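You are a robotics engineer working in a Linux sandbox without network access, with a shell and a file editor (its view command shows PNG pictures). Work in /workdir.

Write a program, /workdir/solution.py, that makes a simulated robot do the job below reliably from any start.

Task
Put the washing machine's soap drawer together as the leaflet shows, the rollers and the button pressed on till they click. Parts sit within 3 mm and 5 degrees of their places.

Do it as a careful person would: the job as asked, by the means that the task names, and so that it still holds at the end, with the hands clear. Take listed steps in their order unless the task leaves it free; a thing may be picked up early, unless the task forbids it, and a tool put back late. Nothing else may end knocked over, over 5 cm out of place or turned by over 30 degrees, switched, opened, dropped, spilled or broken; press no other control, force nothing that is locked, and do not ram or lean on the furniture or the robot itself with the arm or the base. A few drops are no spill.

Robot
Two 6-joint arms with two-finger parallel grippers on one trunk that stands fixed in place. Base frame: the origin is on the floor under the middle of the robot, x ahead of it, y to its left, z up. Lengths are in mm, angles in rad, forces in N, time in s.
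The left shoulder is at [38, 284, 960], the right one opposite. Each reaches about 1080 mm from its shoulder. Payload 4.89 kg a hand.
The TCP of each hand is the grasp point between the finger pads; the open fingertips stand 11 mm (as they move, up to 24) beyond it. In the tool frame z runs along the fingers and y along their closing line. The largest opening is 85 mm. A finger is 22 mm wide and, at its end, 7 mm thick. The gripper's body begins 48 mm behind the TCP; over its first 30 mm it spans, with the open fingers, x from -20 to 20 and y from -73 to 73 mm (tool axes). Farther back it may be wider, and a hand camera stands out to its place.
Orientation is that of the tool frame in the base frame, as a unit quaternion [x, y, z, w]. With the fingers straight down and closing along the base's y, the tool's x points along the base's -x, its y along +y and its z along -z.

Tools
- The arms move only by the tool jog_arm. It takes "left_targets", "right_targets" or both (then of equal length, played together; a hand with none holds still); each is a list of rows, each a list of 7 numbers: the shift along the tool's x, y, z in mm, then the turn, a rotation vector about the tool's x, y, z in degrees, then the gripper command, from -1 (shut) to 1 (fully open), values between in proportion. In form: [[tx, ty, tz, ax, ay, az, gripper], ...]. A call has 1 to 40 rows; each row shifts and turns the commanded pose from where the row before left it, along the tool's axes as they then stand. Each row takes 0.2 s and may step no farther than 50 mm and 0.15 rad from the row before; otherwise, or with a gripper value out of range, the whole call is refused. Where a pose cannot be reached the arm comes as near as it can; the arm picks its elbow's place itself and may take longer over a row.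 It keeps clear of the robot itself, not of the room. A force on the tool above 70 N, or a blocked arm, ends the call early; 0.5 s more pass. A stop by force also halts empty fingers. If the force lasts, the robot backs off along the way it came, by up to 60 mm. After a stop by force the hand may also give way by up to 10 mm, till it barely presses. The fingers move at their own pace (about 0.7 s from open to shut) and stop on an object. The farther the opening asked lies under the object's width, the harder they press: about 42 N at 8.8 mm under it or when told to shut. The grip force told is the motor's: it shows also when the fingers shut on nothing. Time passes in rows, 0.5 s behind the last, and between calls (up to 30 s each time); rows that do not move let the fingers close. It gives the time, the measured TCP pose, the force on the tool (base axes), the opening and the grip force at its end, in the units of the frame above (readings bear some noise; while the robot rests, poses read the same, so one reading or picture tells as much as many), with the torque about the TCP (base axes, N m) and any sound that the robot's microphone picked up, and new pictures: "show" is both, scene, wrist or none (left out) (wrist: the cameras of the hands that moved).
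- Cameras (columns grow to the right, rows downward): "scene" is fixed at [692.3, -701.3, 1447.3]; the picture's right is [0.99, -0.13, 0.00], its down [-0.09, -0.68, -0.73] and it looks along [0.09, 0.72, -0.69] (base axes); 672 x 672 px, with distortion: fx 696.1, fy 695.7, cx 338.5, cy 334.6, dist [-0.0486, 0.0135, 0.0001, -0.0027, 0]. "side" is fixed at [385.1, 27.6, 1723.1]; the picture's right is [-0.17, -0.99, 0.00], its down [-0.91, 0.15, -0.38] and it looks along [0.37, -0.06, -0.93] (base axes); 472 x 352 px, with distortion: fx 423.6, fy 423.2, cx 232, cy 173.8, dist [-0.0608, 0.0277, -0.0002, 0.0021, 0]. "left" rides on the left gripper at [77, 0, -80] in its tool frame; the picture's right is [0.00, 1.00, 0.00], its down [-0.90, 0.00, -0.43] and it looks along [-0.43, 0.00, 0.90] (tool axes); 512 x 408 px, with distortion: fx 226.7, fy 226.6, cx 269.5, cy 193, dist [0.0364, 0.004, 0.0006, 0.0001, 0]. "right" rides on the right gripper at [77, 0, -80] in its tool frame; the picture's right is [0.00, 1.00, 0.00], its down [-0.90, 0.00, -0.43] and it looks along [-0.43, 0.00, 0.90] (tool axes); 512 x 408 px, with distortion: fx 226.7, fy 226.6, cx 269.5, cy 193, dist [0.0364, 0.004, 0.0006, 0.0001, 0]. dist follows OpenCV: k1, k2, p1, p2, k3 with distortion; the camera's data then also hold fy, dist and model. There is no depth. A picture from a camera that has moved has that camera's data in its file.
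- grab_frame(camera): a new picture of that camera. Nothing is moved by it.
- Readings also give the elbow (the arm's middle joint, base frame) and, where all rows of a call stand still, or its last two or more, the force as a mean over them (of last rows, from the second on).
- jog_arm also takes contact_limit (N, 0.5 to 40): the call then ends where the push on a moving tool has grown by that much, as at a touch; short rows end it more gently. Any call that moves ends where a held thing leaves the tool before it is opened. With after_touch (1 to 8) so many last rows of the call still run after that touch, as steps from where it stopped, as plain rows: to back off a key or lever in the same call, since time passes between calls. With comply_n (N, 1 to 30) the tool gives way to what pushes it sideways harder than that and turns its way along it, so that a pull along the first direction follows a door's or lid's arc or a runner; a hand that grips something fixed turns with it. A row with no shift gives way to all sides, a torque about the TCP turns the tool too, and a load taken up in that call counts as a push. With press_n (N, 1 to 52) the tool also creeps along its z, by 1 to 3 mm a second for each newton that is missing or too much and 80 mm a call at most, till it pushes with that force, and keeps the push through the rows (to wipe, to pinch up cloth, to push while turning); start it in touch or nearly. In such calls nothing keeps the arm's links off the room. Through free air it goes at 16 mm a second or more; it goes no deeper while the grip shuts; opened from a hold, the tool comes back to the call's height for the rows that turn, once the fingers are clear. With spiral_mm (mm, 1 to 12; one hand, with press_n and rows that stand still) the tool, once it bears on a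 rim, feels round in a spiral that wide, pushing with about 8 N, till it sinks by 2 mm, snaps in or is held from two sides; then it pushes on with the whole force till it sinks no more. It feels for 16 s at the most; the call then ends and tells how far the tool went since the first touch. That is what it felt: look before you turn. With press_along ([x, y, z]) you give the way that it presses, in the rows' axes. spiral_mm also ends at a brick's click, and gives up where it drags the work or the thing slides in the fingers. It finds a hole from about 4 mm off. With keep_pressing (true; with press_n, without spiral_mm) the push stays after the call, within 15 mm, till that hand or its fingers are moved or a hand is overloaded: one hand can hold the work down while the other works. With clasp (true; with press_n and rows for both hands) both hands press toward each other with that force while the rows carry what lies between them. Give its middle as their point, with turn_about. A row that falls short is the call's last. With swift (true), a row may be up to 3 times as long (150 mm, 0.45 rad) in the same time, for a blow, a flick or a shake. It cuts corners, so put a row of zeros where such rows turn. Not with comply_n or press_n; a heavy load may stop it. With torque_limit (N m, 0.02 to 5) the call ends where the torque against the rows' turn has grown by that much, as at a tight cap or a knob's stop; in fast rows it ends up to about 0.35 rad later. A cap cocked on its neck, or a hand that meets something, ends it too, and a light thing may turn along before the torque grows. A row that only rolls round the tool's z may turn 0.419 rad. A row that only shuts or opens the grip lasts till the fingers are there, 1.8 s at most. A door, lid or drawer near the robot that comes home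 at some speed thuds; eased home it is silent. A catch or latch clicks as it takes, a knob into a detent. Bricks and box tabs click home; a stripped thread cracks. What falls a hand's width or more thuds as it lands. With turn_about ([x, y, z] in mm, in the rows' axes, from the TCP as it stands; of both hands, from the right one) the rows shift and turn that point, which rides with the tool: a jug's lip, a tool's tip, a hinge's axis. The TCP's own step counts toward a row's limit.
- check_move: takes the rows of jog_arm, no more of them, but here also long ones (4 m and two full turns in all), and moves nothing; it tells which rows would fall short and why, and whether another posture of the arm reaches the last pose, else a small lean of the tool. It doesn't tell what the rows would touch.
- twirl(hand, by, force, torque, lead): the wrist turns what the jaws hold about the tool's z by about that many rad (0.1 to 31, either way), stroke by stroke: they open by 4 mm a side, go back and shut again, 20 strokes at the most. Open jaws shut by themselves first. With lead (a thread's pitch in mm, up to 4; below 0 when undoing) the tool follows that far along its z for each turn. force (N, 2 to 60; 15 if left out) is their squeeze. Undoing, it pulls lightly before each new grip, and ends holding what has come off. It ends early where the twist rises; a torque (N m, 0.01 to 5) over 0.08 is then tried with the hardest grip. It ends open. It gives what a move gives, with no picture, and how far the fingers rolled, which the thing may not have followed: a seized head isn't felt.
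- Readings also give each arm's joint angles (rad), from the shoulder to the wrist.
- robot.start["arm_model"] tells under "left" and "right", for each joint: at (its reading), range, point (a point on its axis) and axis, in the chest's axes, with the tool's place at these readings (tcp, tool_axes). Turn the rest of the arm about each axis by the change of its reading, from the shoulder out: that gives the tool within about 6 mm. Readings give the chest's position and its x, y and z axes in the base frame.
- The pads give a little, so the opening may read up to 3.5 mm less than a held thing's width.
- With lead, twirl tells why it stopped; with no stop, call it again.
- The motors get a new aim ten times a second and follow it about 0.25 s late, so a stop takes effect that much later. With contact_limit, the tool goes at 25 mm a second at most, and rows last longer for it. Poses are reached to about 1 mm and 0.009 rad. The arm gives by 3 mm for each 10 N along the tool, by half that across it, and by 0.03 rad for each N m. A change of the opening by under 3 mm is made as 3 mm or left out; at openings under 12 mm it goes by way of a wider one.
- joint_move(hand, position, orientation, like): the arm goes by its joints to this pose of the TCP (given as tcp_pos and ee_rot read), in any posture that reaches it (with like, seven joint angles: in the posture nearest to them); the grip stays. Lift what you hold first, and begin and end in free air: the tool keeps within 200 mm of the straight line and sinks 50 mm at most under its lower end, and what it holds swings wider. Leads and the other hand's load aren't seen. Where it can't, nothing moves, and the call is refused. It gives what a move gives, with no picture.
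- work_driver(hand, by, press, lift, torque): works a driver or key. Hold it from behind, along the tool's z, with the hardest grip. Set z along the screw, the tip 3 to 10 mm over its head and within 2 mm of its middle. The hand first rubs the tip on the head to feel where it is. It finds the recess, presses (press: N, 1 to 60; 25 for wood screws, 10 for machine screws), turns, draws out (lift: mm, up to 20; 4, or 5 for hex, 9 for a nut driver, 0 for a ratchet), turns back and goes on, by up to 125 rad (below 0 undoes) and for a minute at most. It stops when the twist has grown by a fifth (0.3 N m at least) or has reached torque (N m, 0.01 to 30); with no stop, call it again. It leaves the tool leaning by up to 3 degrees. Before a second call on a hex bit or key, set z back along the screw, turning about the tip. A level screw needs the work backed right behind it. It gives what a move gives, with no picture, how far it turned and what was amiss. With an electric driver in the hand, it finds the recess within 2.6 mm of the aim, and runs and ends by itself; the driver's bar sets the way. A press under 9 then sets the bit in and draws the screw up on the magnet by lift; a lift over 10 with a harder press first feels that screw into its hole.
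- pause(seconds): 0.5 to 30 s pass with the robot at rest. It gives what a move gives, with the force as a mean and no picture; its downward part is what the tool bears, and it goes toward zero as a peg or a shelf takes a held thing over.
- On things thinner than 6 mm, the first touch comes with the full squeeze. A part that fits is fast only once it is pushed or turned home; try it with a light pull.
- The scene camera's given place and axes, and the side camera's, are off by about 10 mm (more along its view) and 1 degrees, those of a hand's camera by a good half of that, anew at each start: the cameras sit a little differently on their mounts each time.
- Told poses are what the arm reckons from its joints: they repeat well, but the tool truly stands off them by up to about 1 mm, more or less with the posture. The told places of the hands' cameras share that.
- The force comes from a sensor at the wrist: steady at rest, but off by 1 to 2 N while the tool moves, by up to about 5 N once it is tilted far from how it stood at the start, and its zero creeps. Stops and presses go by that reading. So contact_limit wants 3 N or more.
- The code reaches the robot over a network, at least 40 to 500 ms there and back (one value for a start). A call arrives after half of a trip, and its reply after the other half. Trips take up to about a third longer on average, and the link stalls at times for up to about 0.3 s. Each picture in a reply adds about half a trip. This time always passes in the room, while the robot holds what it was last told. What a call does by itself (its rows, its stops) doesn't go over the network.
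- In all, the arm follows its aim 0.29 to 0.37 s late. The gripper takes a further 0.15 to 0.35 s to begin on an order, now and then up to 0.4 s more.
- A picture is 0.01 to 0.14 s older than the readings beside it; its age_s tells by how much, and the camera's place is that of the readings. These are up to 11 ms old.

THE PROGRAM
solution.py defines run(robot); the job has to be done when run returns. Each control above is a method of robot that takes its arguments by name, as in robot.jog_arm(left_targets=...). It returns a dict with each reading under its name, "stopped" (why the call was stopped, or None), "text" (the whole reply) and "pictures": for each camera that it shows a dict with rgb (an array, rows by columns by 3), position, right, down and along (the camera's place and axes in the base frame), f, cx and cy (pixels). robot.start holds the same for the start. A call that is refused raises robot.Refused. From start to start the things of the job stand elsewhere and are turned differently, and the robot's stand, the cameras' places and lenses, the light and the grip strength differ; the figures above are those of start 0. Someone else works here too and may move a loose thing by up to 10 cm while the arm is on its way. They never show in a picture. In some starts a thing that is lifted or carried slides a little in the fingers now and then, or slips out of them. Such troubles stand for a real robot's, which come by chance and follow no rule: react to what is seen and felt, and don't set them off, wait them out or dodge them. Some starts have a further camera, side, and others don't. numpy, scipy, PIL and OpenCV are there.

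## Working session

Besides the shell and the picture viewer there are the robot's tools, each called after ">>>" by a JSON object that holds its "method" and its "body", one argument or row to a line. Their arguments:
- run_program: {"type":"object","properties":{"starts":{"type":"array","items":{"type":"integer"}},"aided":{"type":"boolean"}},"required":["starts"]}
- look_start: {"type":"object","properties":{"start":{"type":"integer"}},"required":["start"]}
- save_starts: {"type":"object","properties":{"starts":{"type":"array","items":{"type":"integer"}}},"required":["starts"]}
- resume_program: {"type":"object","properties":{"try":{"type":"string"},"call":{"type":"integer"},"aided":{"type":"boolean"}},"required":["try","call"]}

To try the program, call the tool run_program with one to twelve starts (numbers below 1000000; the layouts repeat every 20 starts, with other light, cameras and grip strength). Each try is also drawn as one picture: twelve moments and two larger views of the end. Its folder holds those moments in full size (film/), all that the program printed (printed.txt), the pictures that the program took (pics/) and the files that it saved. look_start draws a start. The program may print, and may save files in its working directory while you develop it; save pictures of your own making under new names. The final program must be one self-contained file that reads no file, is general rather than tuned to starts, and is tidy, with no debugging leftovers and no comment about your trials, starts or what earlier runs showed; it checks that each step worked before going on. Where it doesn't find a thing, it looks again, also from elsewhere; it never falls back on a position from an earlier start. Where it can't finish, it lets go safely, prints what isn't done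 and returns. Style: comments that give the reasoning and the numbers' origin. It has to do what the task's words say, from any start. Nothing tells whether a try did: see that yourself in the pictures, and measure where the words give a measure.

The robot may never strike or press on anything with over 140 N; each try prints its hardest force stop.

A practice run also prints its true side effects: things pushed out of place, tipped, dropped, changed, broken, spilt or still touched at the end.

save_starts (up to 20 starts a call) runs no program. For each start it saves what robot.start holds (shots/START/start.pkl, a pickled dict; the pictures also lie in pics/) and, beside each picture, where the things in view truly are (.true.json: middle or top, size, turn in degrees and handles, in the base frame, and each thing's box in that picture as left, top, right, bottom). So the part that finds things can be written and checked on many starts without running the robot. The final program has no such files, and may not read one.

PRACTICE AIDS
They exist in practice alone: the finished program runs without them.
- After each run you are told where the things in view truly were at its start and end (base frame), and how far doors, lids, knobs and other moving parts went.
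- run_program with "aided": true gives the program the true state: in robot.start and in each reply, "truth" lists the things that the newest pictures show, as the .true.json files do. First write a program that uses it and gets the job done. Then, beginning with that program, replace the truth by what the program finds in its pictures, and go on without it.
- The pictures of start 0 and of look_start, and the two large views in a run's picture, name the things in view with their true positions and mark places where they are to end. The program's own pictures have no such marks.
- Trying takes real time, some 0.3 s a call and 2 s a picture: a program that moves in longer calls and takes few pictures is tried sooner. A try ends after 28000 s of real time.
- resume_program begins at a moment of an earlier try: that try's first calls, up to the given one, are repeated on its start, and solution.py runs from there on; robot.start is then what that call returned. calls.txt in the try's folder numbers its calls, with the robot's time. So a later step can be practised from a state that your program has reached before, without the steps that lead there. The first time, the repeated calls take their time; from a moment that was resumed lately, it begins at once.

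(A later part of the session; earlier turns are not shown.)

```bash
cd /workdir && cat src/h_job.py
```

```text
# ---------------------------------------------------------------------------
# The job
# ---------------------------------------------------------------------------

ATTEMPTS = 6
HARDEST_PUSH = 55.0  # N: push fits take 45 at most, and the robot stops by itself at 70
OFFSETS = ((0, 0), (0, 0), (1, 0), (-1, 0), (0, 1), (0, -1))  # mm aside, for tries that end on a rim


def lowest(shape, pose):
    return apply(pose, shape.corners)[:, 2].min()


class Load:
    """A thing in a hand. held is its pose in the tool frame, origin the pose that it was taken from."""

    def __init__(self, thing, plan):
        self.thing, self.hand, self.width = thing, plan.hand, plan.width
        self.origin = thing.pose @ plan.turn
        # Shutting pads centre and square the thing, but leave it where it is within their plane.
        missed = step_between(np.eye(4), inv(self.hand.tool) @ self.origin @ plan.grasp, np.zeros(3))
        self.held = nudged(inv(plan.grasp), missed * [1, 0, 1, 0, 1, 0], np.zeros(3))
        self.quality = 1.0

    @property
    def pose(self):
        return self.hand.tool @ self.held

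    @property
    def hang(self):
        return self.hand.tool[2, 3] - lowest(self.thing.shape, self.pose)

    @property
    def is_held(self):
        """The pads give by up to 3.5 mm; on nothing they shut further."""
        return max(self.width - 4.5, 1.5) < self.hand.width < self.width + 1.5

    def check(self):
        if not self.is_held:
            raise Trouble("it is not in the fingers")

    def tool_for(self, pose):
        return pose @ inv(self.held)

    def look(self, *poses, **options):
        """Takes a picture like Hand.look, and finds in it how the thing sits in the fingers now."""
        view = self.hand.look(*poses, **options)
        self.check()
        pads = np.array([0, 0, tip_of(self.width) - 4])
        down = unit(-view.tool[2, :3] * [1, 0, 1])
        axes = view.tool[:3, :3] @ np.c_[np.cross(Y, down), Y, down]

        def fit_from(slide, pitch):
            # Between flat pads a thing can only slide in their plane and pitch about the closing line.
            guess = view.tool @ nudged(self.held, np.r_[slide * down, 0, pitch, 0], pads)
            return Fit(self.thing.shape, guess, [view], (0.7, 0.4, 1.5, 0.4, 1.0, 0.4), (6, 3, 2), axes=axes)

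        fit = fit_from(0, 0)
        if fit.quality < self.quality - 0.08:
            other = max((fit_from(slide, pitch) for slide in (-3, 0, 3, 6, 9) for pitch in (-16, -8, 0, 8, 16)),
                        key=lambda fit: fit.quality)
            fit = other if other.quality > fit.quality + 0.1 else fit
        note("held", fit.quality, fit.count, step_between(self.held, inv(view.tool) @ fit.pose, apply(inv(self.held), pads)), view.width)
        if fit.quality > 0.45:
            self.held, self.quality = inv(view.tool) @ fit.pose, fit.quality
        view.in_the_way.append((self.thing.shape, view.tool @ self.held, 0.5))
        return view


class Job(Bench):

    def __init__(self, robot):
        super().__init__(robot)
        self.load = None

    def take(self, thing, plan):
        """Looks at the thing from close by, twice, and shuts the fingers on it."""
        hand, grasp = plan.hand, plan.turn @ plan.grasp
        self.use(hand)
        hand.opening = OPEN
        spot = apply(thing.pose @ grasp, [0, 0, tip_of(plan.width)])
        views = [hand.look(*self.travel(hand, hand.viewing(spot, thing.pose @ grasp, hand.table + 125, slant=14)))]
        self.confirm(thing, views)
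        rise = apply(thing.pose, thing.shape.corners)[:, 2].max() + 30 - (thing.pose @ grasp)[2, 3]
        views.append(hand.look(*self.travel(hand, shift(z=rise) @ thing.pose @ grasp)))
        self.confirm(thing, views)
        hand.opening = plan.width + 2 * GAP
        hand.move(shift(z=rise) @ thing.pose @ grasp, rest=3)
        if hand.move(thing.pose @ grasp, speed=25, contact_limit=5):
            note("met", step_between(thing.pose @ grasp, hand.tool, np.zeros(3)), hand.force)
            raise Trouble("the fingers met something")
        hand.grip(plan.width - 10)
        note("gripped", hand.width, hand.force, step_between(thing.pose @ grasp, hand.tool, np.zeros(3)))
        self.load = Load(thing, plan)
        self.load.check()
        return self.load

    def confirm(self, thing, views):
        """Refines the thing's pose, provided that the newest picture shows it where it was."""
        newest = self.fit(thing, thing.pose, views[-1:])
        note("confirm", newest.merit, newest.quality, newest.count, newest.pose)
        moved = np.linalg.norm((newest.pose - thing.pose)[:2, 3])
        if newest.merit < 0.42 or len(views) > 1 and moved > 2.5:
            raise Trouble("it is not where it was")
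        self.set_pose(thing, self.fit(thing, newest.pose, views).pose if len(views) > 1 else newest.pose)

    def lift(self, load):
        hand = load.hand
        height = hand.table + CLEAR - lowest(load.thing.shape, load.pose)
        hand.rise(20, speed=50)
        load.look(hand.within_reach(shift(z=height - 20) @ hand.aim))

    def let_go(self):
        load, self.load = self.load, None
        load.hand.relax()
        load.thing.pose = load.pose
        load.hand.grip(max(load.width, load.hand.width) + 2 * GAP)
        load.hand.rise(45)

    def set_down(self, load, pose):
        hand, goal = load.hand, load.tool_for(pose)
        if np.linalg.norm(hand.aim[:3, 3] - goal[:3, 3]) > 4:
            load.look(*self.travel(hand, shift(z=25) @ goal, load.hang))
            hand.move(shift(z=22) @ load.tool_for(pose), speed=40)
            hand.move(shift(z=-2) @ load.tool_for(pose), speed=15, contact_limit=4)
        self.let_go()

    def free_hands(self):
        """After trouble: puts back what is held and takes the hands straight up."""
        if self.load and self.load.is_held:
            self.set_down(self.load, self.load.origin)
        elif self.load:
            self.let_go()
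        for hand in self.hands:
            if hand.aim[2, 3] < hand.table + CLEAR + 30:
                hand.rise(hand.table + CLEAR + 35 - hand.aim[2, 3])

    def draw_shell_nearer(self):
        """If the pins at the shell's rear are hard to reach, slides it toward the robot (by under 5 cm)."""
        plans = [plan_move(self, part, part.home) for part in self.parts if part.clicks and part.pose is not None]
        note("reach", [plan and plan.cost for plan in plans])
        if all(plan and plan.cost < 6 for plan in plans):
            return
        others = self.solids(self.shell) + self.trays

        def room(pose):
            return min(-shape.depth(apply(inv(other) @ pose, SHELL.points)).max() for shape, other in others)

        goal = max((shift(-40, y) @ self.shell.pose for y in (0, 10, -10)), key=lambda pose: min(room(pose), 8))
        plan = plan_move(self, self.shell, goal)
        note("draw", room(goal), goal, plan and plan.cost)
        if plan and room(goal) > 2:
            load = self.take(self.shell, plan)
            load.hand.move(load.tool_for(goal), speed=25, contact_limit=15)
            self.let_go()
            self.find_shell(plan.hand)

    def line_up(self, load, seat):
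        """Brings the part over its seat and looks from two heights. Returns whether the shell is there."""
        part, hand = load.thing, load.hand

        def over(height):
            return hand.within_reach(load.tool_for(shift(z=height) @ part.host.pose @ seat))

        high = max(part.entry + 15, hand.table + CLEAR - part.home[2, 3])
        if not self.refit_shell([load.look(*self.travel(hand, over(high), load.hang))]):
            return False
        view = load.look(over(part.entry + 5), speed=25, contact_limit=6)
        if not self.refit_shell([view]):
            return False
        if part.host is not self.shell:
            fit = Fit(part.host.shape, part.host.pose, [view], (1, 1, 0.3, 0.1, 0.1, 1.5), (3, 2), self.solids(part.host, part))
            note("host", fit.quality, fit.count, inv(self.shell.pose) @ fit.pose)
            if fit.quality > 0.5:
                self.set_pose(part.host, fit.pose)
        return True

    def lower(self, load, goal, short):
        """Lowers the part toward the goal and pushes it in. Returns whether it got past the rims."""
        part, hand = load.thing, load.hand

        def height():
            return load.pose[2, 3] - goal[2, 3]

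        hand.move(load.tool_for(shift(z=part.entry + 4) @ goal), speed=25, rest=3)
        idle, clicks = hand.force, hand.clicks
        touched = hand.move(load.tool_for(shift(z=short or -2) @ goal), speed=15, contact_limit=6)
        note("lowered", touched, inv(goal) @ load.pose, hand.force - idle, hand.reply["stopped"])
        load.check()
        if height() > part.guided:
            hand.push(idle, part.probe, lambda: height() < part.guided)
        if height() > max(part.guided, short + 1) and not self.is_wedged(hand, idle):
            note("on a rim", inv(goal) @ load.pose)
            hand.rise(part.entry + 5 - height(), speed=40)
            return False
        if touched or not short:
            hand.push(idle, part.firm, lambda: height() < (short or -1.5) or hand.clicks > clicks)
        note("pushed", inv(goal) @ load.pose)
        part.clicked = hand.clicks > clicks
        return True

    def is_wedged(self, hand, idle):
        """Whether the held part sticks in the shell. If so, the shell's weight (3 N) is felt on a slight lift."""
        hand.relax()
        hand.move(shift(z=3.5) @ hand.aim, speed=20, rest=3)
        wedged = hand.force[2] - idle[2] < -1.6
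        note("wedged?", hand.force - idle)
        if wedged:
            hand.move(shift(z=-3.5) @ hand.aim, speed=20, rest=1)
        return wedged

    def place(self, load):
        part, hand = load.thing, load.hand
        for offset in OFFSETS:
            cost, like, short = best_turn(hand, part, part.home, inv(load.held), (load.width + 2 * GAP, load.width),
                                          self.solids(part) + self.trays, part.spare, margin=0)
            note("seat", cost, short, offset)
            if like is None:
                raise Trouble("it can't be put in as it is held")
            if not self.line_up(load, part.seat @ like):
                self.find_shell(hand)
            elif self.lower(load, shift(*offset) @ part.home @ like, short):
                self.let_go()
                part.fitted = True
                return
        raise Trouble("it does not go in")

    def inspect(self, part, hand):
        """Looks at a fitted part from two sides. Returns how far it stands above its seat."""
        self.use(hand)
        hand.opening = OPEN
        middle = apply(part.home, part.shape.middle)
        views = [hand.look(*self.travel(hand, hand.viewing(middle, hand.aim, hand.table + 130, slant=slant)))
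                 for slant in (32, 5)]
        if not self.refit_shell(views):
            self.find_shell(hand)
            raise Trouble("the shell was moved")
        height = part.pose[2, 3] - part.home[2, 3]
        fit = max((Fit(part.shape, shift(z=z) @ part.home, views, (2, 2, 4, 3, 3, 3), (6, 3, 2), self.solids(part))
                   for z in sorted({0, round(max(height, 0)), *range(5, part.entry, 5)})),
                  key=lambda fit: fit.quality - 0.003 * abs(fit.pose[2, 3] - part.home[2, 3]))
        off = step_between(part.home, fit.pose, part.shape.middle)
        colour = colour_match(part.shape, part.colour, fit.pose, views, self.solids(part))
        note("inspect", fit.quality, colour, fit.count, off)
        if fit.quality < 0.45 or colour < 0.3 or np.linalg.norm(off[:2]) > 3 or np.linalg.norm(off[3:]) > 8:
            part.fitted = False
            raise Trouble("it is not on its seat")
        part.pose = fit.pose
        return off[2]

    def touch(self, hand, goal, above=0.0):
        """Sets the fingertips on something that is at the goal or so far above it. Returns the idle force."""
        hand.move(shift(z=above + 6) @ goal, speed=60, rest=2)
        idle = hand.force
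        if not hand.move(shift(z=-5) @ goal, speed=15, contact_limit=4):
            raise Trouble("the fingertips found nothing to press on")
        note("touch", hand.name, goal, hand.tool[2, 3] - goal[2, 3])
        return idle

    def press(self, part):
        """Presses the part home from above with the fingertips. Returns the hand and the height that it felt."""
        plan, hold = plan_press(self, part)
        if plan is None:
            raise Trouble("it can't be reached")
        hand, above = plan.hand, max(part.pose[2, 3] - part.home[2, 3], 0)
        self.use(hand)
        hand.opening = plan.width
        view = hand.look(*self.travel(hand, shift(z=above + 30) @ part.home @ plan.turn @ plan.grasp))
        if not self.refit_shell([view]):
            self.find_shell(hand)
            raise Trouble("the shell was moved")
        if hold:
            wall = self.shell.pose @ hold.grasp
            hold.hand.opening = 0
            hold.hand.move(*self.travel(hold.hand, shift(z=30) @ wall))
            hold.hand.push(self.touch(hold.hand, wall), 7, lambda: hold.hand.tool[2, 3] < wall[2, 3] - 3)
        goal, clicks = part.home @ plan.turn @ plan.grasp, hand.clicks
        idle = self.touch(hand, goal, above)

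        def height():
            return hand.tool[2, 3] - goal[2, 3]

        if part.clicks:
            hand.push(idle, HARDEST_PUSH, lambda: height() < -3 or hand.clicks > clicks)
            part.clicked = hand.clicks > clicks or hand.force[2] - idle[2] > HARDEST_PUSH and height() < 0.8
        else:
            hand.push(idle, HARDEST_PUSH, lambda: height() < 1.2)
            hand.push(idle, min(hand.force[2] - idle[2] + 8, HARDEST_PUSH), lambda: height() < -2)
        felt = height()
        note("pressed", felt, hand.force - idle, hand.clicks - clicks)
        hand.relax()
        hand.rise(40)
        return hand, felt

    def see_home(self, part, hand):
        """Checks a part that has been put in, and presses on it if it stands high or has not clicked."""
        height = self.inspect(part, hand)
        if height > 1.8 or part.clicks and not part.clicked:
            hand, felt = self.press(part)
            height = self.inspect(part, hand)
            # The touch gauges the height better than the camera does.
            if felt > 2 or height > 3.5 or part.clicks and not part.clicked:
                raise Trouble("it is not home")

    def fit_in(self, part):
        hand = self.hands[0]
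        for attempt in range(ATTEMPTS):
            try:
                self.free_hands()
                if not part.fitted:
                    if attempt or part.pose is None:
                        self.look_for(part, part.pose)
                    plan = plan_move(self, part, part.home, part.spare)
                    if plan is None:
                        raise Trouble("it can't be reached")
                    note("=====", part.name, plan.hand.name, plan.cost, plan.grasp)
                    hand, load = plan.hand, self.take(part, plan)
                    self.lift(load)
                    self.place(load)
                self.see_home(part, hand)
                return
            except Trouble as trouble:
                print("%s: %s" % (part.name, trouble))
                note("TROUBLE", part.name, trouble)
        raise Trouble("gave up on the " + part.name)
```

```bash
cd /workdir && ls runs | tail -30; cat dev.py sv.py t6.py lg.sh; cat t14.py; cat lay.py
```

```text
002_start2
003_start0
004_start12
005_start12
006_start1
006_start15
006_start9
007_start12
008_start12
009_start12
010_start12
011_start12
012_start12
013_start12
014_start103
014_start104
014_start109
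014_start118
015_start103
016_start100
016_start101
016_start102
016_start105
016_start106
016_start107
016_start108
016_start110
016_start111
016_start123
import glob,pickle,sys,time,types
for f in sorted(glob.glob('/workdir/src/*.py')): exec(compile(open(f).read(),f,'exec'))
from mont import mont
np.set_printoptions(precision=2,suppress=True,linewidth=200)
class H:
    def __init__(s): s.mount=np.eye(4)
def mkview(p,hands):
    T=shift(*p['tcp']);T[:3,:3]=p['R'];return View(p,hands[p['hand']],T,p['w'])
def draw(view,items,s=2,crop=None,reach=2,hand=False):
    im=cv2.resize(view.rgb[:,:,::-1].clip(0,255).astype(np.uint8),None,fx=s,fy=s,interpolation=cv2.INTER_CUBIC)
    allp=[]
    for sh,pose in items:
        pts,ac,miss,h=measure_edges(sh,pose,view,reach,[o for o in items if o[1] is not pose])
        if not len(pts): continue
        for q,m,hh in zip(view.project(pts),miss,h):
            c=(0,255,0) if abs(m)<0.9 and hh>5 else (0,0,255);allp.append(q)
            cv2.circle(im,tuple(((q+0.5)*s-0.5).round().astype(int).tolist()),1,c,-1)
    if hand:
        sh=hand_shape(view.width)
        for q in view.project(apply(view.tool,sh.points[sh.edges_seen(apply(inv(view.tool),view.camera[:3,3]))])): cv2.circle(im,tuple(((q+0.5)*s-0.5).round().astype(int).tolist()),1,(0,255,255),-1)
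    if crop and allp:
        c=((np.min(allp,0)+np.max(allp,0))/2*s).astype(int);im=cv2.getRectSubPix(im,(crop,crop),(float(c[0]),float(c[1])))
    return np.ascontiguousarray(im[::-1,::-1])
def ps(T): return '(%.2f %.2f %.2f) yaw %.2f rv %s'%(*T[:3,3],yaw_of(T),rotvec(T@turn(0,0,-yaw_of(T)))[:2])
def note(*a): pass
class FakeRobot: pass
def load(run,start=0):
    D=pickle.load(open(f'/workdir/runs/{run}/D.pkl','rb'))
    r=FakeRobot();r.start=pickle.load(open(f'/workdir/shots/{start}/start.pkl','rb'))
    b=Bench(r);hs={h.name:h for h in b.hands}
    for n,h in hs.items(): h.mount=D['mounts'][n];h.table=739.9
    return b,[mkview(p,hs) for p in D['views']],D
import sys,pickle,cv2,numpy as np
from mont import mont
D=pickle.load(open(f'/workdir/runs/{sys.argv[1]}/D.pkl','rb'));ks=list(map(int,sys.argv[3:]));s=float(sys.argv[2])
ims=[cv2.putText(cv2.resize(np.ascontiguousarray(D['views'][k]['rgb'][::-1,::-1,::-1]),None,fx=s,fy=s,interpolation=cv2.INTER_CUBIC),str(k),(5,30),0,1,(0,0,255),2) for k in ks]
mont(ims,max(1,min(len(ks),int(2000/(512*s)))),'/workdir/v/a.png')
from dev import *
from tr import truth
def scene(i):
    r=FakeRobot();r.start=pickle.load(open(f'/workdir/shots/{i}/start.pkl','rb'));b=Job(r);T=truth(i)
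    def pose(t,shape): return shift(*t['centre'])@turn(z=t['yaw']+90)@shift(*-shape.middle)
    get=lambda w:[t for t in T if all(x in t['name'] for x in w.split())]
    b.shell.pose=pose(get('shell')[0],SHELL)
    for n,s in (('cup',tray(120,100)),('panel tray',tray(110,110))):
        for t in get(n): b.trays.append((s,shift(*t['centre'][:2],740)@turn(z=t['yaw']+90)))
    for p,w,k in zip(b.parts,['pink insert','blue insert','tube','tube','pink cover','blue cover','comb','flap','roller','roller','button','front panel'],[0,0,0,1,0,0,0,0,0,1,0,0]):
        p.pose=pose(get(w)[k],p.shape)
        if p.shape is COVER: p.pose[2,3]+=.5
    return b
if __name__=='__main__':
  for i in map(int,sys.argv[1:]):
    b=scene(i);t0=time.time();s=''
    plans=[plan_move(b,p,p.home) for p in b.parts if p.clicks]
    if not all(p and p.cost<6 for p in plans):
        goal=shift(-40)@b.shell.pose;pl=plan_move(b,b.shell,goal);s+=' DRAW %s'%(pl and (pl.hand.name,round(pl.cost,1)),);b.shell.pose=goal
    for p in b.parts:
        pl=plan_move(b,p,p.home,p.spare)
        if pl is None: s+=' | %s NONE'%p.name
        else: s+=' | %s%s p%.0f c%.1f'%(type(p).__name__[:2],pl.hand.name[0].upper(),np.linalg.norm(lean_of(pl.grasp)),pl.cost)
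        p.pose=p.home;p.fitted=True
        a,h=plan_press(b,p)
        s+=' P:NONE' if a is None else ' P:%s%.1f'%(a.hand.name[0],a.cost)
        if h: s+=' H%.1f x%.0f d%.0f'%(h.cost,h.grasp[0,3],arms_apart((a.hand,p.home@a.turn@a.grasp),(h.hand,b.shell.pose@h.grasp)))
    print(i,'%.0fs'%(time.time()-t0),s,flush=True)
#!/bin/bash
sed 's/stopped in row.*tool got/STOP/; s/ None \[\]//; s/ None ()//' /workdir/runs/$1*/log.txt | cut -c1-${2:-200}
from t13 import *
import collections
rng=np.random.default_rng(0)
def soft(shape,pose,v):
    pts,ac,miss,h=measure_edges(shape,pose,v,3)
    return float(np.mean(np.exp(-(miss/1.6)**2)*ramp(h,3,9))) if len(miss) else 0
def track(shape,held,v,sig):
    pads=np.array([0,0,tip_of(v.width)-4]); down=unit(-v.tool[2,:3]*[1,0,1]); axes=v.tool[:3,:3]@np.c_[np.cross(Y,down),Y,down]
    def fit_from(slide,pitch,sig):
        f=Fit(shape,v.tool@nudged(held,np.r_[slide*down,0,pitch,0],pads),[v],sig,(5,3,2),axes=axes); f.s=soft(shape,f.pose,v); return f
    f0=fit_from(0,0,sig)
    alts=[fit_from(s,p,(1,0.4,2,0.4,3,0.4)) for s in (0,4,8) for p in (-12,-6,0,6,12)]
    return f0,max(alts,key=lambda f:f.s)
res=collections.defaultdict(list)
for n,(run,i,name,k,held,p) in enumerate(data):
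    part=parts[name]
    if isinstance(part,Plate) or (n%3!=int(sys.argv[1]) and not isinstance(part,Panel)): continue
    v=mk(p); true=v.tool@held
    pads=np.array([0,0,tip_of(v.width)-4]); down=unit(-v.tool[2,:3]*[1,0,1])
    for slid in (0,1):
        sl,pi=(rng.uniform(2,7),rng.uniform(-8,8)) if slid else (0,0)
        belief=nudged(held,np.r_[-sl*down,0,pi,0],pads)
        f0,f1=track(part.shape,belief,v,(0.4,0.4,0.5,0.3,0.3,0.3))
        e=lambda f:step_between(held,inv(v.tool)@f.pose,np.zeros(3))[[0,1,2,4]]
        res[type(part).__name__,slid].append(np.r_[f0.s,f1.s-f0.s,e(f0),e(f1),sl,pi])
for k in sorted(res):
    r=np.array(res[k]); print(k,len(r),'s0',np.percentile(r[:,0],[0,50,100]),'gain',np.percentile(r[:,1],[0,10,50,90,100]),'\n    e0 mean',r[:,2:6].mean(0),'sd',r[:,2:6].std(0),'max',abs(r[:,2:6]).max(0),'\n    e1 med',np.median(abs(r[:,6:10]),0),'max',abs(r[:,6:10]).max(0))
from tr import *
short={'soap drawer shell':'SH','blue softener insert':'bI','pink bleach insert':'pI','white siphon tube':'T','blue softener cover':'bC','pink bleach cover':'pC','blue liquid flap':'F','grey prewash comb':'Co','white front panel':'P','black guide roller':'R','orange release button':'B','cup tray':'ct','panel tray':'pt'}
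if __name__=='__main__':
  for i in range(20):
    T=truth(i);s=[]
    for n,k in short.items():
        for t in T:
            if t['name']==n:
                c=t['centre'];s.append('%s(%d,%d%s)'%(k,c[0],c[1],',%d'%((t['yaw']+270)%360-180) if k not in 'TRB' else '')+('!%d'%t['tilt'] if t['tilt']>1 else ''))
    print(i,' '.join(s),[t['name'] for t in T if t['name'] not in short])
```

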